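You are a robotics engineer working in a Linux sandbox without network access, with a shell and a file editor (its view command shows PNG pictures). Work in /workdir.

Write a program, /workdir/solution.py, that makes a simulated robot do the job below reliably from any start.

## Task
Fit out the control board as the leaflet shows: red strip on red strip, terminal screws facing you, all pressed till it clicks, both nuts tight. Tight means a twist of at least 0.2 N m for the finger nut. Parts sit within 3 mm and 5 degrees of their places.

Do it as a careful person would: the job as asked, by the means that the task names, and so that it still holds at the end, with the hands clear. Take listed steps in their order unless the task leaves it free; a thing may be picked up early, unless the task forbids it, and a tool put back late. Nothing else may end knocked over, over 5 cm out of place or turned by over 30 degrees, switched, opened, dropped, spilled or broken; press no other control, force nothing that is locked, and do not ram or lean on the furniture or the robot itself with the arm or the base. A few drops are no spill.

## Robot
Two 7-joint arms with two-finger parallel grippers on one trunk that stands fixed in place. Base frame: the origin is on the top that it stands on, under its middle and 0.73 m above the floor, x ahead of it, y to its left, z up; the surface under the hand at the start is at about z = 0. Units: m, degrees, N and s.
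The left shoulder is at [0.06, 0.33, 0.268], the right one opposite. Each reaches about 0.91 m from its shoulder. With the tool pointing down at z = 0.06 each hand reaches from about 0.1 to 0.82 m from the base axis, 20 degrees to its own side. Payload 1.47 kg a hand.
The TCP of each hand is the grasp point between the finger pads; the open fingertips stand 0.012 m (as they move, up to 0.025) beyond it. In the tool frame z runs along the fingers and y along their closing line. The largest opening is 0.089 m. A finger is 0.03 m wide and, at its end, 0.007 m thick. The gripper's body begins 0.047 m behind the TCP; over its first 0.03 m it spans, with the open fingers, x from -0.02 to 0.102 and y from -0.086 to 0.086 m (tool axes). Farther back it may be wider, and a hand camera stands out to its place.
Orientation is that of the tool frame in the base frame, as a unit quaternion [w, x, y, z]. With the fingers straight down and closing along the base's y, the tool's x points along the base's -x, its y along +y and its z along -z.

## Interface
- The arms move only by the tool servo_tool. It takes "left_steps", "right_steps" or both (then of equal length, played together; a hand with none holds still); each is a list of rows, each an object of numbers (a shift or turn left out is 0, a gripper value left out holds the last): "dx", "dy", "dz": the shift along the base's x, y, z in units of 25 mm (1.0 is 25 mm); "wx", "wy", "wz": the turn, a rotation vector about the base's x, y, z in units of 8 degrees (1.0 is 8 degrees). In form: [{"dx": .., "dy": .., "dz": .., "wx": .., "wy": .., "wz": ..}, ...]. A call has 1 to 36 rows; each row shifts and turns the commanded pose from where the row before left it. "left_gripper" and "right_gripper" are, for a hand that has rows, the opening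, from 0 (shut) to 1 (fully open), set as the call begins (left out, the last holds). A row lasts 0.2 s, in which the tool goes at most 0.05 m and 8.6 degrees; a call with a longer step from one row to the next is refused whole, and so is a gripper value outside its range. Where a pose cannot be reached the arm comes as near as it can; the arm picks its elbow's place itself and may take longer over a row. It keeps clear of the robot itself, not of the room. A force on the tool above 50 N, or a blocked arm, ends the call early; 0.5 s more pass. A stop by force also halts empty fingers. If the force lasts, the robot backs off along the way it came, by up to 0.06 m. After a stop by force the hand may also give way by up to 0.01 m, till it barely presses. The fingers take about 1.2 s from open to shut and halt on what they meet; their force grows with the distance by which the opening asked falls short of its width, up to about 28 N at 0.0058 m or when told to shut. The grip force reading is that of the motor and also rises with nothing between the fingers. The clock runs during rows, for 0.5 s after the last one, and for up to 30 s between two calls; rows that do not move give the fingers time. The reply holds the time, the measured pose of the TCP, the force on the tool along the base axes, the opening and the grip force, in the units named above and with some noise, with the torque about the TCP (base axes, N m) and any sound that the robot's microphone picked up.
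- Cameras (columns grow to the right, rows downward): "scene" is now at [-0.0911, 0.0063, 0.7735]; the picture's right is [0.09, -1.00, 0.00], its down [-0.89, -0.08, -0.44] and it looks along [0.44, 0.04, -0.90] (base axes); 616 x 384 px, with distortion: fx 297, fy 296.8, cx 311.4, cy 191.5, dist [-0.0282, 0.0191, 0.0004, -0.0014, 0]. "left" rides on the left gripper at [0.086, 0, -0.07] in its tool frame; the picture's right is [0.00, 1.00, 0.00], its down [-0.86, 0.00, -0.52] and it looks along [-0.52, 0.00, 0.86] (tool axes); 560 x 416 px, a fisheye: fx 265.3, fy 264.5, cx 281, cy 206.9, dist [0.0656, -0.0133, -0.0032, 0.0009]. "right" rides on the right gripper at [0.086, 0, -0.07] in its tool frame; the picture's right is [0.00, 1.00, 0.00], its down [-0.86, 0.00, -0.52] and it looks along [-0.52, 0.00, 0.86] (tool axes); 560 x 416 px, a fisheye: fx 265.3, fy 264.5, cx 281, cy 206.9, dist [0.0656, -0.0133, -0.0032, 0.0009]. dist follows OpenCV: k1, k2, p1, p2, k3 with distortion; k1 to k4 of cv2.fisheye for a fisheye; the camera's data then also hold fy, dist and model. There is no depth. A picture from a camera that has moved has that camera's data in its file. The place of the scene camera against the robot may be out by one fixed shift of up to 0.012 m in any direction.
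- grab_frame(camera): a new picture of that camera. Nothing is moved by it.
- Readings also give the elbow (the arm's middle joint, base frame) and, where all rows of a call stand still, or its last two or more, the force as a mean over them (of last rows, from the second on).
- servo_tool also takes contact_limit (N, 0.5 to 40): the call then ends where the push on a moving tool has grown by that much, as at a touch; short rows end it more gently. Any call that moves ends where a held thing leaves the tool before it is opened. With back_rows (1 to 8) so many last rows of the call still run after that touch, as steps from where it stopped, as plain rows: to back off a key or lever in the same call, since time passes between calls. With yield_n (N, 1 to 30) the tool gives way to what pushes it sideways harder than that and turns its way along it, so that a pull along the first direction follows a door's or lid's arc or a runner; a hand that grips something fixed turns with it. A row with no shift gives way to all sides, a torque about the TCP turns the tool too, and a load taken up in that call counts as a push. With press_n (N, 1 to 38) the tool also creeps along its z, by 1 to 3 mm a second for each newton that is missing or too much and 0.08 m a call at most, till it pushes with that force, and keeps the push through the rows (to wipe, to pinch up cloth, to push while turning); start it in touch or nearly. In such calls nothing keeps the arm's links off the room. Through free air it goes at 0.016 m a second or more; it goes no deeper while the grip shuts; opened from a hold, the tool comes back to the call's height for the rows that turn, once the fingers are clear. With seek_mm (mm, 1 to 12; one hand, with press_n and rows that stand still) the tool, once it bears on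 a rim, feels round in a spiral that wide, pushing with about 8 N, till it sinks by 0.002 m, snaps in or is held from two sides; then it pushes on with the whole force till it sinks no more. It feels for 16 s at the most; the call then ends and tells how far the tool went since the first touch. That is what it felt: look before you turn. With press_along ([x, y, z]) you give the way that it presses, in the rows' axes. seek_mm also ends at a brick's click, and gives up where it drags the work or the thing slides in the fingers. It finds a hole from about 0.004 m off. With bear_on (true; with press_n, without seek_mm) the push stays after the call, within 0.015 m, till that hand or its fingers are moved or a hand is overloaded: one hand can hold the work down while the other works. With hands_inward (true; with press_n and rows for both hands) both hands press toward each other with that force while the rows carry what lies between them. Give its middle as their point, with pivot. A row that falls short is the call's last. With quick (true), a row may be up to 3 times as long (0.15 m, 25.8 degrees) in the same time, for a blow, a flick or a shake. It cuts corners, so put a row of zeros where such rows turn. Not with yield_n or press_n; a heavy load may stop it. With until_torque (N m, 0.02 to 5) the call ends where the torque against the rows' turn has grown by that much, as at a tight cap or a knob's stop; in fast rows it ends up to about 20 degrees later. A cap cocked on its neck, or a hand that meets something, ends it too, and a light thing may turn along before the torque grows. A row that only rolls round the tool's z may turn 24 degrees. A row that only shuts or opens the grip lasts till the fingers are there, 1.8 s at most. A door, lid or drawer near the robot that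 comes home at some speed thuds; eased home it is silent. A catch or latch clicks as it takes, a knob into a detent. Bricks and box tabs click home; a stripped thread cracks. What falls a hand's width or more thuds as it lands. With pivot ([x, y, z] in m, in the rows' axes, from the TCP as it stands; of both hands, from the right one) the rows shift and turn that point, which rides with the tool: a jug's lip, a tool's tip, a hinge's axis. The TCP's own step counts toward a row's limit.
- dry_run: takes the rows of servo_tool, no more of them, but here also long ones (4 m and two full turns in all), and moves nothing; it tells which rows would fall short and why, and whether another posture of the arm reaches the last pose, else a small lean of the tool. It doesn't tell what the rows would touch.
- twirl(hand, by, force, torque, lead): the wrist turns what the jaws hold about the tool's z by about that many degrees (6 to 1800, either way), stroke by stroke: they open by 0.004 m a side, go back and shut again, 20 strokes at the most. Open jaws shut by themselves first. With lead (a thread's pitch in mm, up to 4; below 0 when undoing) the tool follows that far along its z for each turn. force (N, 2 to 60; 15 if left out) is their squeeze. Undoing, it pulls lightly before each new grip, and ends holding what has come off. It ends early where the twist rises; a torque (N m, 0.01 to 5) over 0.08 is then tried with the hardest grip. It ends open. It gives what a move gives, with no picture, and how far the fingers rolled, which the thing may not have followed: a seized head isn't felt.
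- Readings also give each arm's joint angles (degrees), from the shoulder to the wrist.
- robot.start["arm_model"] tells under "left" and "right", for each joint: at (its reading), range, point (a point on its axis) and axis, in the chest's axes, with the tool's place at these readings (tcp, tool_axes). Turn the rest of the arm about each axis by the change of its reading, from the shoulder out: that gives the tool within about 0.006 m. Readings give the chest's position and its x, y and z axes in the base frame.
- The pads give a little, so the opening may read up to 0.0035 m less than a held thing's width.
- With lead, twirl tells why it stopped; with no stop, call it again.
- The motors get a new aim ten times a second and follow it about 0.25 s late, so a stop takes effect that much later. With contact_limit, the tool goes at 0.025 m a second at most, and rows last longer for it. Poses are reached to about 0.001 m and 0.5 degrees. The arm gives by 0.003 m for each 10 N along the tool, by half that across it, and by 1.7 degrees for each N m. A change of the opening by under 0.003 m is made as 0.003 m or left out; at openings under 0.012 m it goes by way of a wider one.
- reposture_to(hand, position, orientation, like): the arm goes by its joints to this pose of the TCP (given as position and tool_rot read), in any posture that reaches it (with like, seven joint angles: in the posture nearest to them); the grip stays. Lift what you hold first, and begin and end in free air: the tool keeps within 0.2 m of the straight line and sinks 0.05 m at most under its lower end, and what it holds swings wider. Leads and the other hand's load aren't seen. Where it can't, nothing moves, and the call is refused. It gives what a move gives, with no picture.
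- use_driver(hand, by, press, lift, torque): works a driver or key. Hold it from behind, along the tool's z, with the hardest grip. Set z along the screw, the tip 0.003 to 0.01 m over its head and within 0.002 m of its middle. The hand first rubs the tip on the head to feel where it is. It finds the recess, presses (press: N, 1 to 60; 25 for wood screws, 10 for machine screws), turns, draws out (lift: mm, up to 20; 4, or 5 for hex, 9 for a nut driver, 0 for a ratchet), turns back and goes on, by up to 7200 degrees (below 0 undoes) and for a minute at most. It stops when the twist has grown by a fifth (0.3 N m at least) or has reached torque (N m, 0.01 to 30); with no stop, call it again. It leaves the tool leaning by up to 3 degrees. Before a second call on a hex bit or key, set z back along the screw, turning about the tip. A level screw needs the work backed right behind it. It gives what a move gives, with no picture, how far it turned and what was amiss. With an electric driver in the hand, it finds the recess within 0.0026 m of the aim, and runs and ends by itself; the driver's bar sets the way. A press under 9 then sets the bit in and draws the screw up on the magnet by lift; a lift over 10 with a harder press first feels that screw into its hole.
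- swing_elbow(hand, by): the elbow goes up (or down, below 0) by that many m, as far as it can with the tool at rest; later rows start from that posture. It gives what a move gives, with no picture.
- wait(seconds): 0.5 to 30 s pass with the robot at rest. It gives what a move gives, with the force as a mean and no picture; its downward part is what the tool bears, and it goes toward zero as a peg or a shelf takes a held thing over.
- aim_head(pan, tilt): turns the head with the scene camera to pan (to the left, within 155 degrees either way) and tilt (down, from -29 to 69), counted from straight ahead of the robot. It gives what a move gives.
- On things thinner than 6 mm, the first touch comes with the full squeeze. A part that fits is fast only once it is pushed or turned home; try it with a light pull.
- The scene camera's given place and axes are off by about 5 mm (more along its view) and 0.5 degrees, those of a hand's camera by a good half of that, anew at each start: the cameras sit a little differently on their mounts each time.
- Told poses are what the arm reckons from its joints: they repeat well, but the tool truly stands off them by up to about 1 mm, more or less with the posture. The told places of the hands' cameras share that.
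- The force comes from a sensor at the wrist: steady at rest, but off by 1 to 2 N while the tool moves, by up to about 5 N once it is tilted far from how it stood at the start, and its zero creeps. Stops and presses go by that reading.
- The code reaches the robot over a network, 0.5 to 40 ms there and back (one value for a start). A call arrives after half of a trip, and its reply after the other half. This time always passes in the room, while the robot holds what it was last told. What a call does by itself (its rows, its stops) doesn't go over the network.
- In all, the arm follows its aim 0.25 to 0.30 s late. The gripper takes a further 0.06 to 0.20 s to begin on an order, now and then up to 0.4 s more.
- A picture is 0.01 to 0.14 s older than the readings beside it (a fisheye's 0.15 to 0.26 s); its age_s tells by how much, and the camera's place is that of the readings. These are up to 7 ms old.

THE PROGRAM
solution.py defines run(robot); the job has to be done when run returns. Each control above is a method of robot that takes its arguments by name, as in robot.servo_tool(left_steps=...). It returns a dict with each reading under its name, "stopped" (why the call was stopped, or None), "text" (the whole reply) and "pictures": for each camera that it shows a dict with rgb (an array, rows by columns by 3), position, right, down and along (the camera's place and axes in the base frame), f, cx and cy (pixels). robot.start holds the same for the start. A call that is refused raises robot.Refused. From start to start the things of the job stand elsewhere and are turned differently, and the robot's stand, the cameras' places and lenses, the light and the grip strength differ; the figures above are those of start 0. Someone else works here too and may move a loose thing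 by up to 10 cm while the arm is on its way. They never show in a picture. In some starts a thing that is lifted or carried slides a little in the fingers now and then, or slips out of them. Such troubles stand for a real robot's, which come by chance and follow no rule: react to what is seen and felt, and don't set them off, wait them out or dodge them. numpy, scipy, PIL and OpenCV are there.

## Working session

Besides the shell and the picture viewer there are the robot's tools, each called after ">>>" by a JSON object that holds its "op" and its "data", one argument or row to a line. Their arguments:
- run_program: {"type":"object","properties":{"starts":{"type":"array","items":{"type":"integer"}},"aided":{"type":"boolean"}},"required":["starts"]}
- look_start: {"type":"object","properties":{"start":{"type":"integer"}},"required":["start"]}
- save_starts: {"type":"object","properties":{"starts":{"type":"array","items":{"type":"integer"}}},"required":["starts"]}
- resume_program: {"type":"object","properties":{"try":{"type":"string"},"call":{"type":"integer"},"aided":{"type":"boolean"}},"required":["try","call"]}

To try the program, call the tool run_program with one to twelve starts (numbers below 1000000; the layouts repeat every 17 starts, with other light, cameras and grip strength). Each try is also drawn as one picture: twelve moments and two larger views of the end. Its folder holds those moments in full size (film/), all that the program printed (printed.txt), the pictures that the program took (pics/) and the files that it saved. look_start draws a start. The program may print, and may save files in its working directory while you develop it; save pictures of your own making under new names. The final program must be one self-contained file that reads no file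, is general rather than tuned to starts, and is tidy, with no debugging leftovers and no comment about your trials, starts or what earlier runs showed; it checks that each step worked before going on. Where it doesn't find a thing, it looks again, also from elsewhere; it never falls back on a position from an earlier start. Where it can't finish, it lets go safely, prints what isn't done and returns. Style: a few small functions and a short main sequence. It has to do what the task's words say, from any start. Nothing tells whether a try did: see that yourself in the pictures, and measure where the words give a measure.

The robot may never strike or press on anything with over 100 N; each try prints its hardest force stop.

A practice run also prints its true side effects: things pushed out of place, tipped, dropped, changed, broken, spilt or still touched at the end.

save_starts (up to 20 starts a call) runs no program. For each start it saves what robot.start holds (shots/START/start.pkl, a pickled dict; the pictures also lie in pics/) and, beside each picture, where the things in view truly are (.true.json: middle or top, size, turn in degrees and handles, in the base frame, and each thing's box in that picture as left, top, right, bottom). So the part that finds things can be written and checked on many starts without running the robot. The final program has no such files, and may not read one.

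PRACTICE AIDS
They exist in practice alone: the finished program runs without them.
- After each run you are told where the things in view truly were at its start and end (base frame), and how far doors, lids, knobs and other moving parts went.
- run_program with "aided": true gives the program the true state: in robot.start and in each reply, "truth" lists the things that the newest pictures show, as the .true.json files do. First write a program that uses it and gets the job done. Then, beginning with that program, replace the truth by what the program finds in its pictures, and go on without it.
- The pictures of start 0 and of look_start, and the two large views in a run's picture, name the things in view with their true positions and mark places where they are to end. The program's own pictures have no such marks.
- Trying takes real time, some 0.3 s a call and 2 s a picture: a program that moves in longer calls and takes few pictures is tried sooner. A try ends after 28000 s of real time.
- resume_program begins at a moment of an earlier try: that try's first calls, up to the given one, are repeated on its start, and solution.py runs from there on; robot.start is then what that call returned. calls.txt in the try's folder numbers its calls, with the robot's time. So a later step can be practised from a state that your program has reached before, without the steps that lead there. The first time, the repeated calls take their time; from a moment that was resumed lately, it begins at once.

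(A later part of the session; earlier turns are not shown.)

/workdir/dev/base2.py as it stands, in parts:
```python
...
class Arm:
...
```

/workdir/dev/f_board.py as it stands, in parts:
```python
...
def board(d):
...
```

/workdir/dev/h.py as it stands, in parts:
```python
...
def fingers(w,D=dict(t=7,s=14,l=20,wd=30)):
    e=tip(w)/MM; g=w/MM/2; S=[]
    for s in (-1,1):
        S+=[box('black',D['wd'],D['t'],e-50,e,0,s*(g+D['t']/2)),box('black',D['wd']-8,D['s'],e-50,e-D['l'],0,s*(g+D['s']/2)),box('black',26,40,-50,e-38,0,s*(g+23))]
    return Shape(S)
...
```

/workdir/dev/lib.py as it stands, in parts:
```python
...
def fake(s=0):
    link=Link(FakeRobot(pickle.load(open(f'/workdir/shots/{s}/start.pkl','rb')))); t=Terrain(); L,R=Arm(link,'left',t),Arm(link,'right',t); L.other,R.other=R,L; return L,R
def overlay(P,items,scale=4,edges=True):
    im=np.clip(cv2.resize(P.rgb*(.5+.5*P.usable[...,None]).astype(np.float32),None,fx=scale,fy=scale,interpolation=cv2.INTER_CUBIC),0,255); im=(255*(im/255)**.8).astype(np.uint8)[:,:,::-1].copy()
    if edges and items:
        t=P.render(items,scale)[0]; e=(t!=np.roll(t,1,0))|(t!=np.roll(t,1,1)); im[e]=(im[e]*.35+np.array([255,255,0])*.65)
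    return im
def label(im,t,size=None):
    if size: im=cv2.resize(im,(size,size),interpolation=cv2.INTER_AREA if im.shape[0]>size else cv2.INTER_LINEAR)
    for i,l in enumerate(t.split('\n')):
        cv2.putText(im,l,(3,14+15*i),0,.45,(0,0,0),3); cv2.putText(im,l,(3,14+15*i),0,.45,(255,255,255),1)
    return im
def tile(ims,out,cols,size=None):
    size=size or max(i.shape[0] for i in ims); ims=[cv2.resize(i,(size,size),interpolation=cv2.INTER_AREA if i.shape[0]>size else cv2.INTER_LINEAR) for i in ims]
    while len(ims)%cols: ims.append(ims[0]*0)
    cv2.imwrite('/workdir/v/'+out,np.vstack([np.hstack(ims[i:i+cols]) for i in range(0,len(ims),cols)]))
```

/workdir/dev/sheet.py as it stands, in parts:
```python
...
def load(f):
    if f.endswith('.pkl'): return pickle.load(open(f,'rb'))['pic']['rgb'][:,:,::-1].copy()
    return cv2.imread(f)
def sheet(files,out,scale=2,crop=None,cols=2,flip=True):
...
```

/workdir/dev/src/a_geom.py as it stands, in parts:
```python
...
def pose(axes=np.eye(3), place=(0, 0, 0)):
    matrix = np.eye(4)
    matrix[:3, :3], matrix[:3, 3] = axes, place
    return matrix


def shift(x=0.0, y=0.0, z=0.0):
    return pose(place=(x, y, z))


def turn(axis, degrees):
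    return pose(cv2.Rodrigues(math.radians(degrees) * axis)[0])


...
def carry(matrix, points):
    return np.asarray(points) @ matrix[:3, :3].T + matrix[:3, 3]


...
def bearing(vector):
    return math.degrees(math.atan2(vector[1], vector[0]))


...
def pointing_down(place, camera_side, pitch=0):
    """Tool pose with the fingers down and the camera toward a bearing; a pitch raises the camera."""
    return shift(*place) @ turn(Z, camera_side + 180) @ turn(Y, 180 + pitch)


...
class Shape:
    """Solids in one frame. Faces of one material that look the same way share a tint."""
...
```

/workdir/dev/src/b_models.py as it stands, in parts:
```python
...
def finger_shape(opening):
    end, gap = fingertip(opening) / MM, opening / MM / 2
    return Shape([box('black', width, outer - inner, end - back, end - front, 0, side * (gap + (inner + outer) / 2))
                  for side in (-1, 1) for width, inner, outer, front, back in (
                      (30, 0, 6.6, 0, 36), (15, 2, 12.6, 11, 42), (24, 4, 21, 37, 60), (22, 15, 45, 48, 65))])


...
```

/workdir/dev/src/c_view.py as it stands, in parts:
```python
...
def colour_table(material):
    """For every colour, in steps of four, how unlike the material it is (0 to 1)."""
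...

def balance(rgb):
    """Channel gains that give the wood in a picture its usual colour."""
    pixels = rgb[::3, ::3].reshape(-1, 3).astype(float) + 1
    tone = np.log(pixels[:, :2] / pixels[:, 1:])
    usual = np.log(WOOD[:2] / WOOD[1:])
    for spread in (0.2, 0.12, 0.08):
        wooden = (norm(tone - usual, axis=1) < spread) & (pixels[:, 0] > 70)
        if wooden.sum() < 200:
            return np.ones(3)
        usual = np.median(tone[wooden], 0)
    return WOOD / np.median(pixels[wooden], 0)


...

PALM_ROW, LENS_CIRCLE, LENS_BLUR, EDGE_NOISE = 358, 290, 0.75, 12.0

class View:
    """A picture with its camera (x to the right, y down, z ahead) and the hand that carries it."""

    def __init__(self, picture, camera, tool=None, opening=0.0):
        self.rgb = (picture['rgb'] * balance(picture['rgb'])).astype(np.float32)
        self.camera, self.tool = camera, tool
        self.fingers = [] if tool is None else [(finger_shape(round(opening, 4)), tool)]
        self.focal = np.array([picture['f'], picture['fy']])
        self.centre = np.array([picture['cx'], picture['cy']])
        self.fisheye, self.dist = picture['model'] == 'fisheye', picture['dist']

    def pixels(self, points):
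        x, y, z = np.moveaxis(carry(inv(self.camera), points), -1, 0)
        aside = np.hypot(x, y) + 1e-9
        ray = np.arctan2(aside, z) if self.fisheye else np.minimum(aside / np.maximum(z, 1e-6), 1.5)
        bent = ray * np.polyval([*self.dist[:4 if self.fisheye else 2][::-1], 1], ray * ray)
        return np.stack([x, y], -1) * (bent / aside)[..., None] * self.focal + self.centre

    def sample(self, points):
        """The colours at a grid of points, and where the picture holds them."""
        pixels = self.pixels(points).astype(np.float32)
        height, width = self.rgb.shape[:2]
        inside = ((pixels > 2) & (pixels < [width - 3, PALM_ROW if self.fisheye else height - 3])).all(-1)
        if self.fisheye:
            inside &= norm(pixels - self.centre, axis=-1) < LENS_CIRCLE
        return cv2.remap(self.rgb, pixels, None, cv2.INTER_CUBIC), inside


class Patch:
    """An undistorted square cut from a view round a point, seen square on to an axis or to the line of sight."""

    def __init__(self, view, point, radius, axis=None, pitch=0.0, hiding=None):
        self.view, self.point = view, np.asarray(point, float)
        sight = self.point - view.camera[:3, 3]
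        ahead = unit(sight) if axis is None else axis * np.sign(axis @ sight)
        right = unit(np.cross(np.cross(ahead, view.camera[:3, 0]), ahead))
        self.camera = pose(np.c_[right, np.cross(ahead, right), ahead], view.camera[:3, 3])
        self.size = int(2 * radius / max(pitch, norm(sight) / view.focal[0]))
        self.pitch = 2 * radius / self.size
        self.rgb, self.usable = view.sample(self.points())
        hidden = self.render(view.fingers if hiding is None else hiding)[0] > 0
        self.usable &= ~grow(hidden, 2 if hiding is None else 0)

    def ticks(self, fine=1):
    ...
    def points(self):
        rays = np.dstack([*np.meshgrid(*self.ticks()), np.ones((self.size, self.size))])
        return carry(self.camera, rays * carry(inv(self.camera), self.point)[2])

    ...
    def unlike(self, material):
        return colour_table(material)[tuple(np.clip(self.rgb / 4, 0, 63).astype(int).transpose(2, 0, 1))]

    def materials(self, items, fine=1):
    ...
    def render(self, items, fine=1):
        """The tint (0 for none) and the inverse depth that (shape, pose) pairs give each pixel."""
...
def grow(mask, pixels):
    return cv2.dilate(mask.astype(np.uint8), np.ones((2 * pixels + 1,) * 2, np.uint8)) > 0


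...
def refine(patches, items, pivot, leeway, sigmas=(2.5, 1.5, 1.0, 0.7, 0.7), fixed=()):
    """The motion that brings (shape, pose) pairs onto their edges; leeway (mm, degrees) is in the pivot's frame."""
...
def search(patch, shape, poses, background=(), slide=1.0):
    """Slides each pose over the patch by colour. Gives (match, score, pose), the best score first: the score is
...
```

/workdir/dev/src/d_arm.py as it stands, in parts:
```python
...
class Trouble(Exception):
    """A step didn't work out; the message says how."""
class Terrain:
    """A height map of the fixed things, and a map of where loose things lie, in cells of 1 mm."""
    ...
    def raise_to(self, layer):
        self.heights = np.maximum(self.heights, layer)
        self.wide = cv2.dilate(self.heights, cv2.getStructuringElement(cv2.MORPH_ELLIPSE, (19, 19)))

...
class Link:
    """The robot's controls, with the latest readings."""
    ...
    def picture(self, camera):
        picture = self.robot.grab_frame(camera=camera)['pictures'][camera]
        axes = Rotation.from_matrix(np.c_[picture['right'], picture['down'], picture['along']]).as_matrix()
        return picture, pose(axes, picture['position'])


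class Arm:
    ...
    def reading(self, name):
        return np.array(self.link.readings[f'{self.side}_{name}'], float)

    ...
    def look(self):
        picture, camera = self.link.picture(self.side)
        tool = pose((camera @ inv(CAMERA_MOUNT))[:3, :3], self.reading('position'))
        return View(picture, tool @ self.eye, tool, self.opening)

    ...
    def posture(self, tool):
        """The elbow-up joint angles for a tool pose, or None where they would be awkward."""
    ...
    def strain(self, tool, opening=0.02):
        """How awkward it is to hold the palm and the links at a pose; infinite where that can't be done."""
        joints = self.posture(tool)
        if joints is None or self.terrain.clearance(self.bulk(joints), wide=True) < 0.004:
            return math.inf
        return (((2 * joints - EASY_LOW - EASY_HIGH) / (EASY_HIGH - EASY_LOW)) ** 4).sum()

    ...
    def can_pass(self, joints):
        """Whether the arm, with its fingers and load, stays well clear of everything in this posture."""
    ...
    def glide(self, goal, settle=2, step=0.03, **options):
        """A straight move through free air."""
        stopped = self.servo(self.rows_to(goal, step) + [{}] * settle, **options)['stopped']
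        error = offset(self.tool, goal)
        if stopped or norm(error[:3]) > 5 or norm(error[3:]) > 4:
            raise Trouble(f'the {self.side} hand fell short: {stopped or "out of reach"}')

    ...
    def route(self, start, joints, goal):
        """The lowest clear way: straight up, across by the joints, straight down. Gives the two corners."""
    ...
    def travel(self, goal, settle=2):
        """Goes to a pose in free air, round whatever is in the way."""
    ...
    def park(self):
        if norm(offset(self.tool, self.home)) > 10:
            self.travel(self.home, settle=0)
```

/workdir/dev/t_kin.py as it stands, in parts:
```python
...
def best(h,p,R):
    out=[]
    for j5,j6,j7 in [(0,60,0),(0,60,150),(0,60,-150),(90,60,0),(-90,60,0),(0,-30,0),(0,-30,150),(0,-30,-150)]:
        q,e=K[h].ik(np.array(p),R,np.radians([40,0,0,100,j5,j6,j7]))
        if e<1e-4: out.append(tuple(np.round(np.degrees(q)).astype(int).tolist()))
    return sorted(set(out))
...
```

View /workdir/start0/pics/000_scene.png

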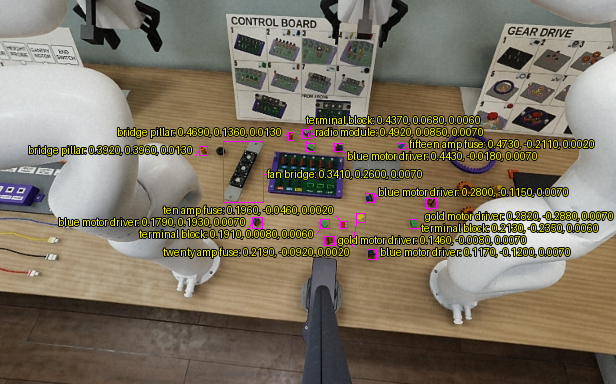

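```bash
cd /workdir/dev; cat h.py | head -60; cat f_cal.py; cat e4.py; cat sheet.py; ls ../runs ../runs/007*; cat ../shots/0/pics/*scene*.true.json | head -c 1500
```

```text
import pickle,time,glob,os,sys,json
for f in ('a_geom','b0_const','c_view'): exec(open(f'/workdir/dev/old/{f}.py').read())
np.set_printoptions(precision=2,suppress=True,linewidth=200)
MOUNT=pose(np.c_[[0,1,0],[-.8558,0,-.5173],[-.5173,0,.8558]],[.086,0,-.07]); MOUNT[:3,:3]=Rotation.from_matrix(MOUNT[:3,:3]).as_matrix()
def tip(w): return .012+math.sqrt(.055**2-(.035465-(.0888-w)/2)**2)-.042039
def loadv(f,h=None,corr=None):
    d=pickle.load(open(f,'rb')); pic=d['pic']; r=d['read']
    R=Rotation.from_matrix(np.c_[pic['right'],pic['down'],pic['along']]).as_matrix()
    if h is None: h=min(('left','right'),key=lambda h:abs(norm(np.array(r[h+'_position'])-pic['position'])-.111))
    tool=pose(R@MOUNT[:3,:3].T,r[h+'_position'])
    v=View(pic,tool@(np.eye(4) if corr is None else nudge(corr[h]))@MOUNT); v.tool=tool; v.h=h; v.read=r; v.truth=d.get('truth'); v.w=r[h+'_opening']; v.name=os.path.basename(f)[:-4]
    v.blockers=[(fingers(v.w),tool)]
    return v
def fingers(w,D=dict(t=7,s=14,l=20,wd=30)):
    e=tip(w)/MM; g=w/MM/2; S=[]
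    for s in (-1,1):
        S+=[box('black',D['wd'],D['t'],e-50,e,0,s*(g+D['t']/2)),box('black',D['wd']-8,D['s'],e-50,e-D['l'],0,s*(g+D['s']/2)),box('black',26,40,-50,e-38,0,s*(g+23))]
    return Shape(S)
def patch(v,p,r,most=300,hide=True):
    P=Patch(v,np.array(p,float),r,most); P.hidden=np.zeros((P.size,P.size),bool)
    if hide: P.hidden=cv2.dilate((P.render(v.blockers)[0]>0).astype(np.uint8),np.ones((7,7)))>0
    return P
def overlay(P,items,scale=4,edges=True):
    im=np.clip(cv2.resize(P.rgb,None,fx=scale,fy=scale,interpolation=cv2.INTER_CUBIC),0,255); im=(255*(im/255)**.75).astype(np.uint8)[:,:,::-1].copy()
    if edges:
        t=P.render(items,scale)[0]; e=(t!=np.roll(t,1,0))|(t!=np.roll(t,1,1)); im[e]=(im[e]*.35+np.array([255,255,0])*.65)
    return im
def tile(ims,out,cols,size=None):
    size=size or max(i.shape[0] for i in ims); ims=[cv2.resize(i,(size,size),interpolation=cv2.INTER_AREA if i.shape[0]>size else cv2.INTER_LINEAR) for i in ims]
    while len(ims)%cols: ims.append(ims[0]*0)
    cv2.imwrite('/workdir/v/'+out,np.vstack([np.hstack(ims[i:i+cols]) for i in range(0,len(ims),cols)]))
src=open('/workdir/dev/f_board.py').read(); exec(src[:src.index("if __name__")])
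S=board(D); C={}
for h in ('left','right'):
    V=[loadv(f'/workdir/runs/005_start0/{h}_cal{i:02d}.pkl',h) for i in (0,5,7,8,9,10,11)]
    P=[patch(v,[.34,.07,.015],.11,300) for v in V]
    bp=lambda x:shift(.34,.07,0)@nudge([x[0],x[1],0,0,0,x[2]])
    sc=lambda x,p:[(S,p.view.tool@inv(nudge(x[3:]))@inv(p.view.tool)@bp(x))]
    t=time.time(); x,g=fit(P,sc,[.5,.5,.4,.5,.5,.8,.3,.3,.3],[10,10,5,3,3,3,1,1,1],(3,2.1,1.5,1,.7)); print(h,x,g,time.time()-t); C[h]=x[3:]
    for p in P: 
        T=sc(x,p)[0][1]; y,g=fit([p],lambda y,p:[(S,T@nudge([y[0],y[1],y[2],0,0,y[3]]))],[.5,.5,1,.4],[5]*4,(1,.7)); print('  ',y)
pickle.dump(C,open('corr.pkl','wb'))
def tip(w): return .012+math.sqrt(.055**2-(.035465-(.0888-w)/2)**2)-.042039
def find(g,a,name,near):
    r=g.r.grab_frame(camera=a.h)
    T=[t for t in r['truth'] if t['name']==name] if isinstance(r['truth'],list) else [t for t in r['truth']['things'] if t['name']==name]
    if not T: return None
    return min(T,key=lambda t:np.hypot(t['centre'][0]-near[0],t['centre'][1]-near[1]))
def orbit(g,a,c,name,yaws,dist=.115,pitch=8):
    for yw in yaws:
        az=math.degrees(math.atan2(c[1]-a.S[1],c[0]-a.S[0]))
        R=down(az+yw,pitch); p=np.array(c)-R@np.array([.022,0,.022])+[0,0,0.012]
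        if a.travel(p,R,settle=3): a.snap(f'{name}_{yw}')
def run(robot):
    g=Rig(robot); t=time.time(); L,Rr=g.L,g.R
    park=lambda a:a.travel([0.30,-a.sg*0.45,0.25],down(-a.sg*20),grip=.088)
    for a in (L,Rr): a.reposture([0.30,-a.sg*0.45,0.3],down(-a.sg*20))
    for nm,c in dict(radio=(.492,.085,.012),pillar=(.392,.396,.026),bridge=(.341,.26,.014),bridgeA=(.43,.24,.014),nut=(.40,.36,.026),stud=(.374,.164,.06)).items():
        L.travel([c[0],c[1],.12],down(-30))
        orbit(g,L,c,nm,(-120,-40,40,120))
        L.move(L.p+[0,0,.05])
    park(L)
    for nm,name,near,A,B,hd,pitch,e,w,wb,hh in (('drv','blue motor driver',(.28,-.115),Rr,L,0,12,.0005,.020,.013,.0075),('fuse','twenty amp fuse',(.219,-.092),L,Rr,180,0,.0025,.019,.005,.0025),('term','terminal block',(.191,.008),L,Rr,-90,0,.0025,.015,.012,.006)):
        c=np.array([near[0],near[1],.01])
        A.travel([c[0],c[1],.12],down(math.degrees(math.atan2(c[1]-A.S[1],c[0]-A.S[0]))))
        for it in range(3):
            T=find(g,A,name,c); c=np.array(T['centre']); R=down(T['yaw']+hd+180,pitch); xa,ya,za=R.T
            edge=c-xa*e
            p=edge+xa*.015; p=p+za*((.0008-edge[2])/za[2])-za*tip(w)
            A.travel(p-za*.03,R,grip=.032)
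            T2=find(g,A,name,c)
            if np.linalg.norm(np.array(T2['centre'])-c)<.002: break
            c=np.array(T2['centre'])
        print(T)
        orbit(g,A,c,nm,(-120,-60,0,60,120))
        A.travel(p-za*.03,R,grip=.032)
        r=A.move(p,R,contact_limit=6); print(r['stopped'],A.p-p,A.F); A.snap(nm+'_pick2')
        r=A.grip(0); print(A.w,r[A.h+'_grip_force'],A.F); A.snap(nm+'_pick3')
        A.move(p+[0,0,.1]); A.snap(nm+'_pick4'); print(A.w)
        H,RA=handover(A.sg,(.27,-.08,.19),120,10); xa,ya,za=RA.T
        A.travel(H+.015*xa-(tip(w)+.0008-hh)*za,RA); A.snap(nm+'_hoA')
        RB=lambda xb:np.c_[xb,np.cross(xa,xb),xa]
        ya=ya*A.sg
        B.travel(H-.16*xa+[0,.05*A.sg,0],RB(ya),grip=.06)
        for i,an in enumerate((0,45,90,135,180)):
            xb=rot(xa,an if (np.cross(xa,ya)@za>0) else -an)@ya
            if an==90: pass
            q=B.ik(H-.05*xa,RB(xb))
            if abs(q[6])>150: continue
            B.travel(H-.05*xa-.02*xb,RB(xb),settle=3); B.snap(f'{nm}_hoB{i}')
        B.travel(H-.05*xa,RB(-ya),grip=wb+.012)
        pB=H-xa*(tip(wb)+.001)
        B.move(pB-xa*.02,RB(-ya)); B.snap(nm+'_hoB5')
        r=B.move(pB,RB(-ya),contact_limit=6); print(r['stopped'],B.p-pB); B.snap(nm+'_hoB6'); A.snap(nm+'_hoA1')
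        r=B.grip(0); print('B',B.w,r[B.h+'_grip_force'],A.F,B.F); B.snap(nm+'_hoB7')
        r=A.grip(.04); B.snap(nm+'_hoB8')
        B.move(pB-xa*.03,settle=3); B.snap(nm+'_hoB9'); print(B.w)
        A.move(A.p-za*.04-xa*0.0,grip=.088)
        B.move(pB+za*.0+xa*.0,settle=3)
        for i,an in enumerate((0,45,90,135,180)):
            xb=rot(xa,an if (np.cross(xa,-ya)@za<0) else -an)@-ya
            B.travel(pB,RB(xb),settle=3); A.snap(f'{nm}_hoA3{i}')
        A.move(A.p-za*.04); park(A)
        spot={'drv':(.30,-.2),'fuse':(.27,-.12),'term':(.22,.10)}[nm]
        B.travel([spot[0],spot[1],.10],down(0),settle=3); B.snap(nm+'_held')
        r=B.move([spot[0],spot[1],.015],contact_limit=3); print('touch',r['stopped'],B.p,B.F,tip(B.w)); B.snap(nm+'_stand')
        B.grip(.04); B.move(B.p+[0,0,.03]); orbit(g,B,[spot[0],spot[1],.02],nm+'up',(-120,-40,40,120)); B.move(B.p+[0,0,.08]); park(B)
    print(time.time()-t)
import sys,cv2,pickle,numpy as np,os
def load(f):
    if f.endswith('.pkl'): return pickle.load(open(f,'rb'))['pic']['rgb'][:,:,::-1].copy()
    return cv2.imread(f)
def sheet(files,out,scale=2,crop=None,cols=2,flip=True):
    ims=[]
    for f in files:
        im=load(f) if isinstance(f,str) else f
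        if crop: im=im[crop[1]:crop[3],crop[0]:crop[2]]
        if flip: im=im[::-1,::-1]
        im=cv2.resize(im,None,fx=scale,fy=scale,interpolation=cv2.INTER_CUBIC)
        if isinstance(f,str): cv2.putText(im,os.path.basename(f)[:-4],(5,18),0,.6,(255,255,255),2)
        ims.append(im)
    while len(ims)%cols: ims.append(ims[0]*0)
    cv2.imwrite(out,np.vstack([np.hstack(ims[i:i+cols]) for i in range(0,len(ims),cols)]))
../runs:
002_start0
004_start0
005_start0
006_start0
007_start0

../runs/007_start0:
bridgeA_-120.pkl
bridgeA_-40.pkl
bridgeA_120.pkl
bridgeA_40.pkl
bridge_-120.pkl
bridge_-40.pkl
bridge_120.pkl
bridge_40.pkl
calls.txt
drv_-120.pkl
drv_-60.pkl
drv_0.pkl
drv_120.pkl
drv_60.pkl
drv_held.pkl
drv_hoA.pkl
drv_hoA1.pkl
drv_hoA30.pkl
drv_hoA31.pkl
drv_hoA32.pkl
drv_hoA33.pkl
drv_hoA34.pkl
drv_hoB0.pkl
drv_hoB1.pkl
drv_hoB3.pkl
drv_hoB4.pkl
drv_hoB5.pkl
drv_hoB6.pkl
drv_hoB7.pkl
drv_hoB8.pkl
drv_hoB9.pkl
drv_pick2.pkl
drv_pick3.pkl
drv_pick4.pkl
drv_stand.pkl
drvup_-120.pkl
drvup_-40.pkl
drvup_120.pkl
drvup_40.pkl
film
film.png
fuse_-120.pkl
fuse_-60.pkl
fuse_0.pkl
fuse_120.pkl
fuse_60.pkl
fuse_held.pkl
fuse_hoA.pkl
fuse_hoA1.pkl
fuse_hoA30.pkl
fuse_hoA31.pkl
fuse_hoA32.pkl
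fuse_hoA33.pkl
fuse_hoA34.pkl
fuse_hoB0.pkl
fuse_hoB1.pkl
fuse_hoB3.pkl
fuse_hoB4.pkl
fuse_hoB5.pkl
fuse_hoB6.pkl
fuse_hoB7.pkl
fuse_hoB8.pkl
fuse_hoB9.pkl
fuse_pick2.pkl
fuse_pick3.pkl
fuse_pick4.pkl
fuse_stand.pkl
fuseup_-120.pkl
fuseup_-40.pkl
fuseup_120.pkl
fuseup_40.pkl
nut_-120.pkl
nut_-40.pkl
nut_120.pkl
nut_40.pkl
pics
pillar_-120.pkl
pillar_-40.pkl
pillar_120.pkl
pillar_40.pkl
printed.txt
radio_-120.pkl
radio_-40.pkl
radio_120.pkl
radio_40.pkl
solution.py
stud_-120.pkl
stud_-40.pkl
stud_120.pkl
stud_40.pkl
term_-120.pkl
term_-60.pkl
term_0.pkl
term_120.pkl
term_60.pkl
term_held.pkl
term_hoA.pkl
term_hoA1.pkl
term_hoA30.pkl
term_hoA31.pkl
term_hoA32.pkl
term_hoA33.pkl
term_hoA34.pkl
term_hoB0.pkl
term_hoB1.pkl
term_hoB3.pkl
term_hoB4.pkl
term_hoB5.pkl
term_hoB6.pkl
term_hoB7.pkl
term_hoB8.pkl
term_hoB9.pkl
term_pick2.pkl
term_pick3.pkl
term_pick4.pkl
term_stand.pkl
termup_-120.pkl
termup_-40.pkl
termup_120.pkl
termup_40.pkl
{"time_s": 0.0, "things": [{"name": "bridge pillar", "centre": [0.392, 0.396, 0.013], "size": [0.014, 0.014, 0.026], "yaw": 100.0, "tilt": 0, "foot_top_z": [0.0, 0.026], "box": [199, 146, 207, 155]}, {"name": "bridge pillar", "centre": [0.469, 0.136, 0.013], "size": [0.014, 0.014, 0.026], "yaw": -34.0, "tilt": 0, "foot_top_z": [0.0, 0.026], "box": [288, 132, 293, 140]}, {"name": "fan bridge", "centre": [0.341, 0.26, 0.007], "size": [0.212, 0.044, 0.014], "yaw": -12.0, "tilt": 0, "foot_top_z": [0.0, 0.014], "box": [223, 141, 263, 202]}, {"name": "blue motor driver", "centre": [0.179, 0.193, 0.007], "size": [0.015, 0.02, 0.023], "yaw": 58.0, "tilt": 102, "foot_top_z": [-0.003, 0.017], "box": [252, 217, 262, 228]}, {"name": "blue motor driver", "centre": [0.443, -0.018, 0.007], "size": [0.015, 0.02, 0.023], "yaw": -76.0, "tilt": 102, "foot_top_z":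 [-0.003, 0.017], "box": [334, 143, 343, 151]}, {"name": "blue motor driver", "centre": [0.117, -0.12, 0.007], "size": [0.015, 0.02, 0.023], "yaw": 14.0, "tilt": 102, "foot_top_z": [-0.003, 0.017], "box": [367, 249, 376, 259]}, {"name": "blue motor driver", "centre": [0.28, -0.115, 0.007], "size": [0.015, 0.02, 0.023], "yaw": 111.0, "tilt": 102, "foot_top_z": [-0.003, 0.017], "box": [365, 193, 374, 202]}, {"name": "gold motor driver", "centre": [0.282, -0.288, 0.007], "size": [0.015, 0.02, 0.023], "yaw": 57.0, "tilt": 102, "foot_top_z": [-0.003, 0.017], "box": [426, 198, 436, 208]}, {"name": "gold motor driver", "centre": [0.146, -0.008
```

```bash
cd /workdir/dev; export OMP_NUM_THREADS=1 OPENBLAS_NUM_THREADS=1; python -c "
from sheet import *
d='/workdir/runs/007_start0/'
sheet([d+n+'.pkl' for n in ('drv_0','drv_pick2','drv_pick4','drv_hoB5','drv_hoB9','drv_hoA32','drv_held','drv_stand','nut_40')],'/workdir/v/a.png',scale=1.1,cols=3,flip=False)
"; cat ../runs/007_start0/calls.txt | head -30; ls ../runs/005_start0
```

```text
1 3.9 s reposture_to
2 7.3 s reposture_to
3 11.8 s servo_tool
4 16.8 s servo_tool
5 18.0 s swing_elbow
6 18.0 s grab_frame
7 21.4 s servo_tool
8 21.4 s grab_frame
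9 25.8 s servo_tool
10 25.8 s grab_frame
11 29.4 s servo_tool
12 29.4 s grab_frame
13 30.8 s servo_tool
14 36.8 s servo_tool
15 40.7 s servo_tool
16 40.8 s grab_frame
17 44.4 s servo_tool
18 44.4 s grab_frame
19 49.0 s servo_tool
20 49.0 s grab_frame
21 52.6 s servo_tool
22 52.6 s grab_frame
23 54.0 s servo_tool
24 59.3 s servo_tool
25 64.1 s servo_tool
26 64.1 s grab_frame
27 67.7 s servo_tool
28 67.8 s grab_frame
29 72.3 s servo_tool
30 72.3 s grab_frame
calls.txt
film
film.png
hoA.pkl
hoA1.pkl
hoA2.pkl
hoA30.pkl
hoA31.pkl
hoA32.pkl
hoA33.pkl
hoB0.pkl
hoB1.pkl
hoB2.pkl
hoB3.pkl
hoB4.pkl
hoB5.pkl
hoB6.pkl
hoB7.pkl
hoS.pkl
left_cal00.pkl
left_cal01.pkl
left_cal02.pkl
left_cal03.pkl
left_cal04.pkl
left_cal05.pkl
left_cal06.pkl
left_cal07.pkl
left_cal08.pkl
left_cal09.pkl
left_cal10.pkl
left_cal11.pkl
left_post0.pkl
left_post1.pkl
pick0.pkl
pick1.pkl
pick2.pkl
pick3.pkl
pick4.pkl
pics
printed.txt
right_cal00.pkl
right_cal01.pkl
right_cal02.pkl
right_cal03.pkl
right_cal04.pkl
right_cal05.pkl
right_cal06.pkl
right_cal07.pkl
right_cal08.pkl
right_cal09.pkl
right_cal10.pkl
right_cal11.pkl
right_post0.pkl
right_post1.pkl
solution.py
```

View /workdir/v/a.png

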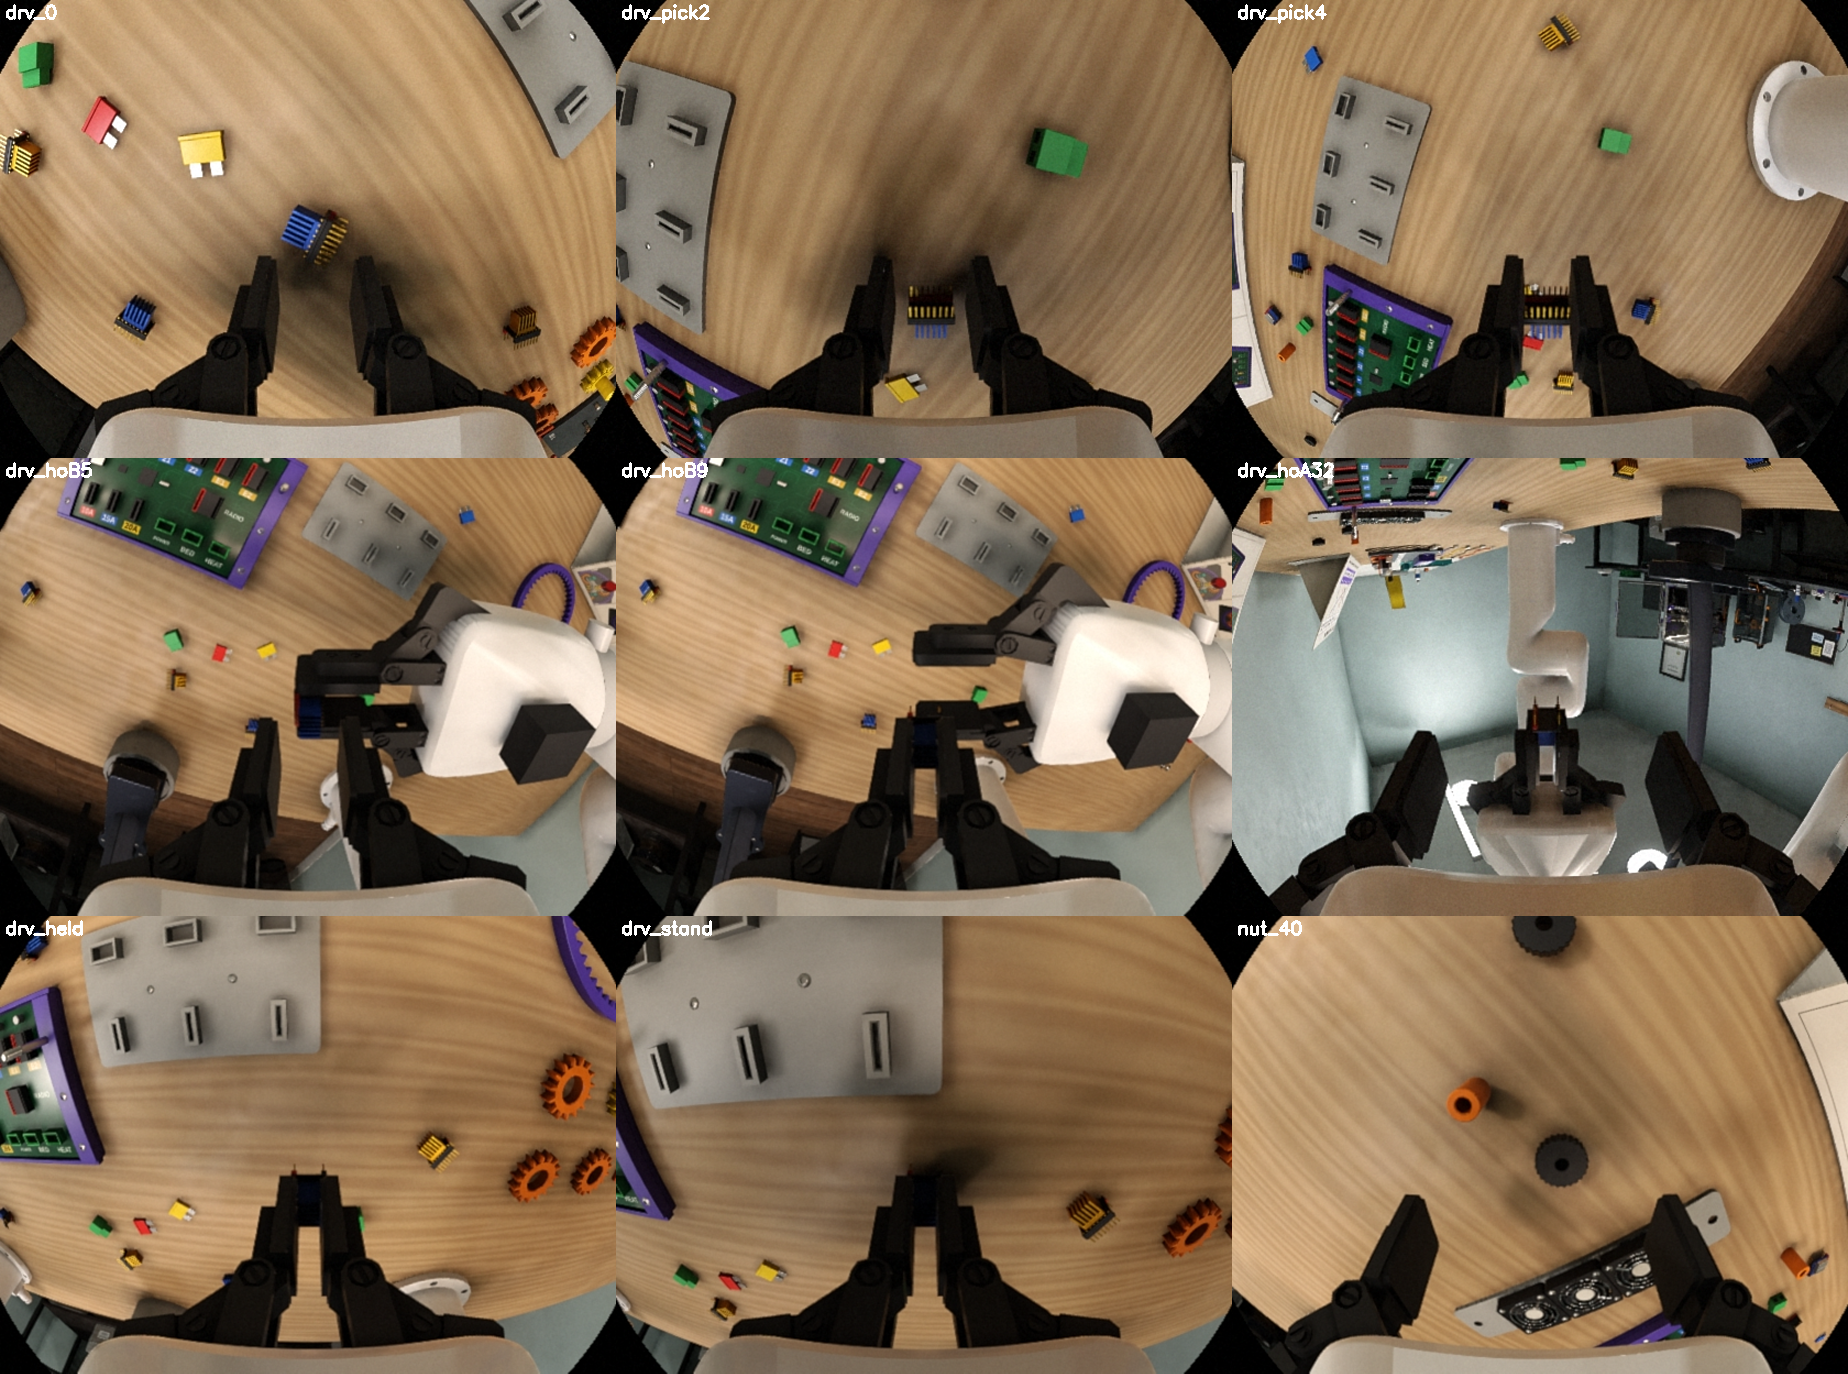

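```bash
cd /workdir/dev; export OMP_NUM_THREADS=1 OPENBLAS_NUM_THREADS=1; df -h /workdir | tail -1; ls ../runs/007_start0/pics | head -5; cat ../runs/007_start0/pics/$(ls ../runs/007_start0/pics | grep json | head -1); echo
python - <<'E'
import json,glob,collections
for s in list(range(17)):
    T={}
    for f in glob.glob(f'/workdir/shots/{s}/pics/*.true.json'):
        for t in json.load(open(f))['things']: T[(t['name'],tuple(t['centre']))]=t
    c=collections.defaultdict(list)
    for t in T.values(): c[t['name']].append((t['tilt'],round(t['centre'][2]*1000)))
    print(s,' | '.join(k.replace('motor driver','drv').replace('terminal block','term').replace(' amp fuse','').replace('bridge pillar','pil')+':'+','.join(f'{a}/{b}' for a,b in v) for k,v in sorted(c.items())))
E
```

```text
/dev/vda        252G  1.8G   80G   3% /
000_left.json
000_left.png
000_right.json
000_right.png
000_scene.json
{"position": [0.3671, 0.4561, 0.4093], "right": [-0.0018, 1.0, 0.0004], "down": [0.8556, 0.0014, 0.5175], "along": [0.5175, 0.0013, -0.8556], "f": 265.3, "cx": 281.0, "cy": 206.9, "fy": 264.5, "dist": [0.0656, -0.0133, -0.0032, 0.0009], "model": "fisheye", "age_s": 0.221}
0 blue drv:102/7,102/7,102/7,102/7 | pil:0/13,0/13 | fan bridge:0/7 | fifteen:88/2 | gold drv:102/7,102/7 | radio module:0/7 | ten:88/2 | term:90/6,90/6,90/6 | twenty:88/2
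1 blue drv:102/7,102/7,102/7,102/7 | pil:0/13,0/13 | fan bridge:0/7 | fifteen:88/6 | gold drv:102/7,102/7 | radio module:0/7 | ten:88/2 | term:90/6,90/6,90/6 | twenty:88/2
2 blue drv:102/7,97/7,102/7,102/7 | pil:0/13,0/13 | fan bridge:0/7 | fifteen:88/2 | gold drv:102/7,102/7 | radio module:0/7 | ten:88/2 | term:90/6,90/6,90/6 | twenty:88/2
3 blue drv:102/7,102/7,102/7,94/8 | pil:0/13,0/13 | fan bridge:0/7 | fifteen:88/2 | gold drv:102/7,102/7 | radio module:0/7 | ten:88/2 | term:90/6,90/6,90/6 | twenty:88/2
4 blue drv:102/7,102/7,102/7,102/7 | pil:0/13,0/13 | fan bridge:0/7 | fifteen:88/2 | gold drv:102/7,102/7 | radio module:0/7 | ten:88/6 | term:90/6,90/6,90/6 | twenty:88/2
5 blue drv:102/7,102/7,102/7,102/7 | pil:0/13,0/13 | fan bridge:0/7 | fifteen:88/2 | gold drv:102/7,102/7 | radio module:0/7 | ten:88/2 | term:90/6,90/6,90/6 | twenty:88/2
6 blue drv:102/7,102/7,102/7,102/7 | pil:0/13,0/13 | fan bridge:0/7 | fifteen:88/2 | gold drv:102/7,102/7 | radio module:0/7 | ten:88/2 | term:90/6,90/6,90/6 | twenty:88/2
7 blue drv:102/7,102/7,102/7,102/7 | pil:0/13,0/13 | fan bridge:0/7 | fifteen:88/2 | gold drv:102/7,102/7 | radio module:0/7 | ten:88/2 | term:90/6,90/6,90/6 | twenty:88/2
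8 blue drv:102/7,102/7,102/7,102/7 | pil:0/13,0/13 | fan bridge:0/7 | fifteen:88/2 | gold drv:102/7,102/7 | radio module:0/7 | ten:88/2 | term:90/6,90/6,90/6 | twenty:88/2
9 blue drv:102/7,102/7,102/7,102/7 | pil:0/13,0/13 | fan bridge:0/7 | fifteen:88/2 | gold drv:102/7,102/7 | radio module:0/7 | ten:88/2 | term:90/6,90/6,90/10 | twenty:88/2
10 blue drv:102/7,102/7,102/7,102/7 | pil:0/13,0/13 | fan bridge:0/7 | fifteen:88/2 | gold drv:102/7,102/7 | radio module:0/7 | ten:88/2 | term:90/6,90/6,90/6 | twenty:88/2
11 blue drv:102/7,102/7,102/7,102/7 | pil:0/13,0/13 | fan bridge:0/7 | fifteen:88/2 | gold drv:102/7,102/7 | radio module:0/7 | ten:88/2 | term:90/6,90/6,90/6 | twenty:88/2
12 blue drv:102/7,102/7,102/7,102/7 | pil:0/13,0/13 | fan bridge:0/7 | fifteen:88/2 | gold drv:102/7,102/7 | radio module:0/7 | ten:88/2 | term:90/6,90/6,90/6 | twenty:88/2
13 blue drv:102/7,102/7,102/7,102/7 | pil:0/13,0/13 | fan bridge:0/7 | fifteen:88/2 | gold drv:102/7,102/7 | radio module:0/7 | ten:88/2 | term:90/6,90/10,90/6 | twenty:88/2
14 blue drv:102/7,102/7,102/7,102/7 | pil:0/13,0/13 | fan bridge:0/7 | fifteen:88/2 | gold drv:102/7,102/7 | radio module:0/7 | ten:88/2 | term:90/6,90/6,90/6 | twenty:96/4
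15 blue drv:102/7,102/7,95/8,102/7 | pil:0/13,0/13 | fan bridge:0/7 | fifteen:88/6 | gold drv:102/7,102/7 | radio module:0/7 | ten:88/2 | term:90/6,90/6,90/6 | twenty:88/2
16 blue drv:102/7,102/7,102/7,102/7 | pil:0/13,0/13 | fan bridge:0/7 | fifteen:88/2 | gold drv:102/7,102/7 | radio module:0/7 | ten:88/2 | term:90/6,90/6,90/6 | twenty:88/2
```

```bash
cd /workdir/dev; export OMP_NUM_THREADS=1 OPENBLAS_NUM_THREADS=1
python - <<'E'
import re
p='src/c_view.py'; s=open(p).read()
old=s[s.index("PALM_ROW, LENS_CIRCLE"):s.index("    def pixels(self, points):")]
new='''PALM_ROW, LENS_CIRCLE, LENS_BLUR, EDGE_NOISE = 358, 290, 0.75, 12.0


class View:
    """A picture with its camera (x to the right, y down, z ahead) and the hand that carries it."""

    def __init__(self, picture, camera, tool=None, opening=0.0):
        self.rgb = (picture['rgb'] * balance(picture['rgb'])).astype(np.float32)
        self.camera, self.tool, self.opening = camera, tool, opening
        self.focal = np.array([picture['f'], picture['fy']])
        self.centre = np.array([picture['cx'], picture['cy']])
        self.fisheye, self.dist = picture['model'] == 'fisheye', picture['dist']
        self.framed, fingers = np.zeros((2, *self.rgb.shape[:2]), np.uint8)
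        self.framed[2:PALM_ROW if self.fisheye else -2, 2:-2] = 1
        if self.fisheye:
            self.framed &= norm(np.dstack(np.indices(fingers.shape)[::-1]) - self.centre, axis=-1) < LENS_CIRCLE
            for solid in finger_shape(round(opening, 4)).solids:
                outline = self.pixels(carry(tool, solid.points(10 * MM)))
                cv2.fillConvexPoly(fingers, cv2.convexHull(np.int32(outline + 0.5)), 1)
        self.clear = self.framed & ~grow(fingers, 7 if self.fisheye else 0)

'''
s=s.replace(old,new)
old=s[s.index("    def sample(self, points):"):s.index("class Patch:")]
new='''    def sample(self, points, past_fingers=True):
        """The colours at a grid of points, and where the picture holds them."""
        pixels = self.pixels(points).astype(np.float32)
        held = cv2.remap(self.clear if past_fingers else self.framed, pixels, None, cv2.INTER_NEAREST)
        return cv2.remap(self.rgb, pixels, None, cv2.INTER_CUBIC), held > 0


'''
s=s.replace(old,new)
s=s.replace('''        self.rgb, self.usable = view.sample(self.points())
        hidden = self.render(view.fingers if hiding is None else hiding)[0] > 0
        self.usable &= ~grow(hidden, 2 if hiding is None else 0)
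''','''        self.rgb, self.usable = view.sample(self.points(), past_fingers)
''').replace("pitch=0.0, hiding=None):","pitch=0.0, past_fingers=True):")
s=s.replace('''        return colour_table(material)[tuple(np.clip(self.rgb / 4, 0, 63).astype(int).transpose(2, 0, 1))]
''','''        return unlike(self.rgb, material)
''')
s=s.replace('''def balance(rgb):''','''def unlike(rgb, material):
    return colour_table(material)[tuple(np.clip(rgb / 4, 0, 63).astype(int).transpose(2, 0, 1))]


def balance(rgb):''')
open(p,'w').write(s)
E
cat > src/e_bench.py <<'E'


# ---------------------------------------------------------------- getting to know the table

SURVEY = [(0.30, -0.10, 10, 28), (0.33, -0.40, 0, 18), (0.22, -0.09, 115, 15), (0.24, -0.52, -110, 15),
          (0.33, -0.22, -75, 10)]  # x, y, camera side and pitch of the right hand; the left one mirrors them


class Bench:
    """The two arms and what is known of the table."""

    def __init__(self, robot):
        self.link, self.terrain = Link(robot), Terrain()
        self.arms = left, right = [Arm(self.link, side, self.terrain) for side in ('left', 'right')]
        left.other, right.other = right, left
        self.board = None
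        self.fixed = []  # (shape, pose) of the board, the tray and what has been fitted
        self.views = []

    def scene_view(self):
        return View(*self.link.picture('scene'))


def unfold(bench):
    """Lifts both hands over everything on the table and parks them at the sides."""
    for arm in bench.arms:
        x, y, z = arm.tool[:3, 3]
        arm.glide(shift(z=max(0.34 - z, 0)) @ arm.tool, settle=0)
    for arm in sorted(bench.arms, key=lambda arm: arm.sign * arm.tool[1, 3]):
        arm.travel(arm.home, settle=0)


def spot_board(bench):
    for pan, tilt in ((0, 60), (12, 50), (-12, 50)):
        bench.link.call('aim_head', pan=pan, tilt=tilt)
        view = bench.scene_view()
        middle = np.array([0.32, 0, 0.01])
        match, score, placed = search(Patch(view, middle, 0.36, Z, 0.003), BOARD,
                                      [shift(*middle[:2]) @ turn(Z, yaw) for yaw in range(-32, 33, 8)], slide=0.3)[0]
        print('board', match, score, placed[:3, 3], bearing(placed[:, 0]))
        if match > 0.4:
            return refine([Patch(view, placed[:3, 3], 0.15)], [(BOARD, placed)], placed, (20, 20, 0, 0, 0, 10))[0] @ placed
    raise Trouble('the board is nowhere to be seen')


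def survey(bench):
    """Pictures of the whole table from above."""
    views = []
    for arm in bench.arms:
        arm.other.park()
        for x, y, side, pitch in SURVEY:
            arm.travel(pointing_down((x, y * arm.sign, 0.25), side * arm.sign, pitch))
            views.append(arm.look())
    return views


def board_views(bench, arm):
    """Pictures of the board from all round."""
    arm.other.park()
    views = []
    for side in np.array([120, 60, 0, -60, -120]) * arm.sign + bearing(bench.board[:3, 3] - arm.shoulder):
        for height in (0.11, 0.15, 0.2):
            goal = pointing_down(bench.board[:3, 3] + height * Z, side) @ shift(-0.05)
            if arm.strain(goal) < math.inf:
                arm.travel(goal, settle=3)
                views.append(arm.look())
                break
    return views
E
cat > hook.py <<'E'


# ======== development hook (not part of the final program)
import pickle as _pk, time as _tm
np.set_printoptions(precision=4, suppress=True, linewidth=200)
class Recorder:
    def __init__(self, robot):
        self.r, self.Refused, self.start = robot, robot.Refused, robot.start
        self.f = open('log.pkl', 'wb'); self.t0 = _tm.time(); self.truth = robot.start.get('truth'); self.tag = ''
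        self.put('start', {}, robot.start)
    def put(self, name, args, reply):
        import sys
        fr = sys._getframe(2); stack = []
        while fr and len(stack) < 9:
            stack.append(fr.f_code.co_name); fr = fr.f_back
        reply = dict(reply)
        reply['pictures'] = {k: {**p, 'rgb': cv2.imencode('.png', np.asarray(p['rgb']))[1]} for k, p in (reply.get('pictures') or {}).items()}
        _pk.dump(dict(name=name, args=args, reply=reply, real=_tm.time() - self.t0, cpu=_tm.process_time(), stack=stack, tag=self.tag), self.f); self.f.flush()
    def note(self, what, **data):
        _pk.dump(dict(name='note', what=what, data=data, tag=self.tag), self.f); self.f.flush()
    def __getattr__(self, name):
        def call(**args):
            try: reply = getattr(self.r, name)(**args)
            except self.Refused as e:
                self.put(name, args, dict(refused=str(e))); raise
            if reply.get('truth') is not None: self.truth = reply['truth']
            self.put(name, args, reply); return reply
        return call
E
cat > x1.py <<'E'
def run(robot):
    robot = Recorder(robot); b = Bench(robot); T = {}
    def gather():
        for t in robot.truth or []: T[t['name'], tuple(np.round(np.array(t['centre'][:2]) / .02))] = t
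    unfold(b); b.board = spot_board(b); gather(); print(b.board[:3, 3], bearing(b.board[:, 0]), b.link.readings['time_s'])
    b.terrain.add(BOARD, b.board)
    robot.tag = 'survey'; b.views = survey(b); print('survey', b.link.readings['time_s'], _tm.time() - robot.t0)
    wall = np.zeros(Terrain.CELLS, np.float32); xs = np.arange(1000) * MM - .15
    wall[:] = np.clip((xs - b.board[0, 3] - .15) * 3, 0, .28)[:, None]; b.terrain.raise_to(wall)
    for arm in b.arms[::-1]:
        robot.tag = 'cal'; v = board_views(b, arm); print('cal', len(v), b.link.readings['time_s'], _tm.time() - robot.t0)
    robot.note('board', pose=b.board)
    for arm in b.arms:
        arm.other.park()
        for t in sorted([t for t in T.values() if (t['centre'][1] > 0) == (arm.side == 'left')], key=lambda t: t['centre'][1]):
            c = np.array(t['centre']); best = []
            for d, side, pitch in itertools.product((.06, .09, .13, .2), range(0, 360, 30), (0, 20, -20)):
                g = pointing_down(c, side, pitch) @ shift(-.035, 0, -d)
                s = arm.strain(g)
                if s < math.inf and arm.can_pass(arm.posture(g)): best.append((s + d * 30 + np.abs(arm.posture(g) - arm.reading('joint angles')).max() / 150, g))
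                if best and side == 330 and pitch == -20: break
            robot.tag = 'close'
            try:
                arm.travel(min(best, key=lambda e: e[0])[1]); robot.note('target', t=t); arm.look()
            except (Trouble, ValueError) as e: print(t['name'], c, e)
    print('end', b.link.readings['time_s'], _tm.time() - robot.t0)
E
cat >> lib.py <<'E'
def readlog(run):
    f=open(glob.glob(f'/workdir/runs/{run:03d}_*/log.pkl')[0],'rb'); out=[]
    while True:
        try: out.append(pickle.load(f))
        except Exception: return out
def toview(e,eye=None):
    cam=e['args']['camera']; p=dict(e['reply']['pictures'][cam]); p['rgb']=cv2.imdecode(p['rgb'],1); r=e['reply']
    camera=pose(Rotation.from_matrix(np.c_[p['right'],p['down'],p['along']]).as_matrix(),p['position'])
    if cam=='scene': v=View(p,camera)
    else:
        tool=pose((camera@inv(CAMERA_MOUNT))[:3,:3],r[cam+'_position']); v=View(p,tool@(CAMERA_MOUNT if eye is None else eye[cam]),tool,r[cam+'_opening'])
    v.side=cam; v.truth=r.get('truth'); v.raw=p['rgb']; v.read=r; v.tag=e['tag']; return v
def frames(log,tag=None): return [e for e in log if e['name']=='grab_frame' and (tag is None or e['tag']==tag)]
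E
cat > t_a.py <<'E'
from lib import *
ims=[]
for s in range(17):
    st=pickle.load(open(f'/workdir/shots/{s}/start.pkl','rb')); p=st['pictures']['scene']
    view=View(p,pose(Rotation.from_matrix(np.c_[p['right'],p['down'],p['along']]).as_matrix(),p['position']))
    middle=np.array([.32,0,.01]); t=time.time(); P=Patch(view, middle, 0.36, Z, 0.003)
    R=search(P, BOARD,[shift(*middle[:2]) @ turn(Z, yaw) for yaw in range(-32, 33, 8)], slide=0.3); match,score,placed=R[0]
    Q=Patch(view, placed[:3, 3], 0.15); m,g=refine([Q], [(BOARD, placed)], placed, (20, 20, 0, 0, 0, 10)); f=m@placed
    print(s,round(match,2),round(score),placed[:3,3],round(bearing(placed[:,0])),f[:3,3],round(bearing(f[:,0]),1),round(g),round(time.time()-t,1))
    ims.append(label(overlay(Q,[(Shape(BOARD.solids[:2]),f)],3),str(s)))
    L,R=fake(s)
    for a in (L,R):
        up=shift(z=max(.34-a.tool[2,3],0))@a.tool
        if a.route(a.tool,a.reading('joint angles'),a.home) is None: print('  no route',a.side)
tile(ims,'a.png',6,300)
for a in (L,R): print([round(a.strain(pointing_down((x,y*a.sign,.25),sd*a.sign,p)),2) for x,y,sd,p in SURVEY])
E
python t_a.py
```

```text
Traceback (most recent call last):
  File "/workdir/dev/t_a.py", line 7, in <module>
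    R=search(P, BOARD,[shift(*middle[:2]) @ turn(Z, yaw) for yaw in range(-32, 33, 8)], slide=0.3); match,score,placed=R[0]
  File "/workdir/dev/src/c_view.py", line 241, in search
    scores = sum(cv2.matchTemplate(merits[name], cover, cv2.TM_CCORR) for name, cover in covers.items())
  File "/workdir/dev/src/c_view.py", line 241, in <genexpr>
    scores = sum(cv2.matchTemplate(merits[name], cover, cv2.TM_CCORR) for name, cover in covers.items())
                 ~~~~~~~~~~~~~~~~~^^^^^^^^^^^^^^^^^^^^^^^^^^^^^^^^^^^
cv2.error: OpenCV(4.12.0) /io/opencv/modules/imgproc/src/templmatch.cpp:1168: error: (-215:Assertion failed) (depth == CV_8U || depth == CV_32F) && type == _templ.type() && _img.dims() <= 2 in function 'matchTemplate'
```

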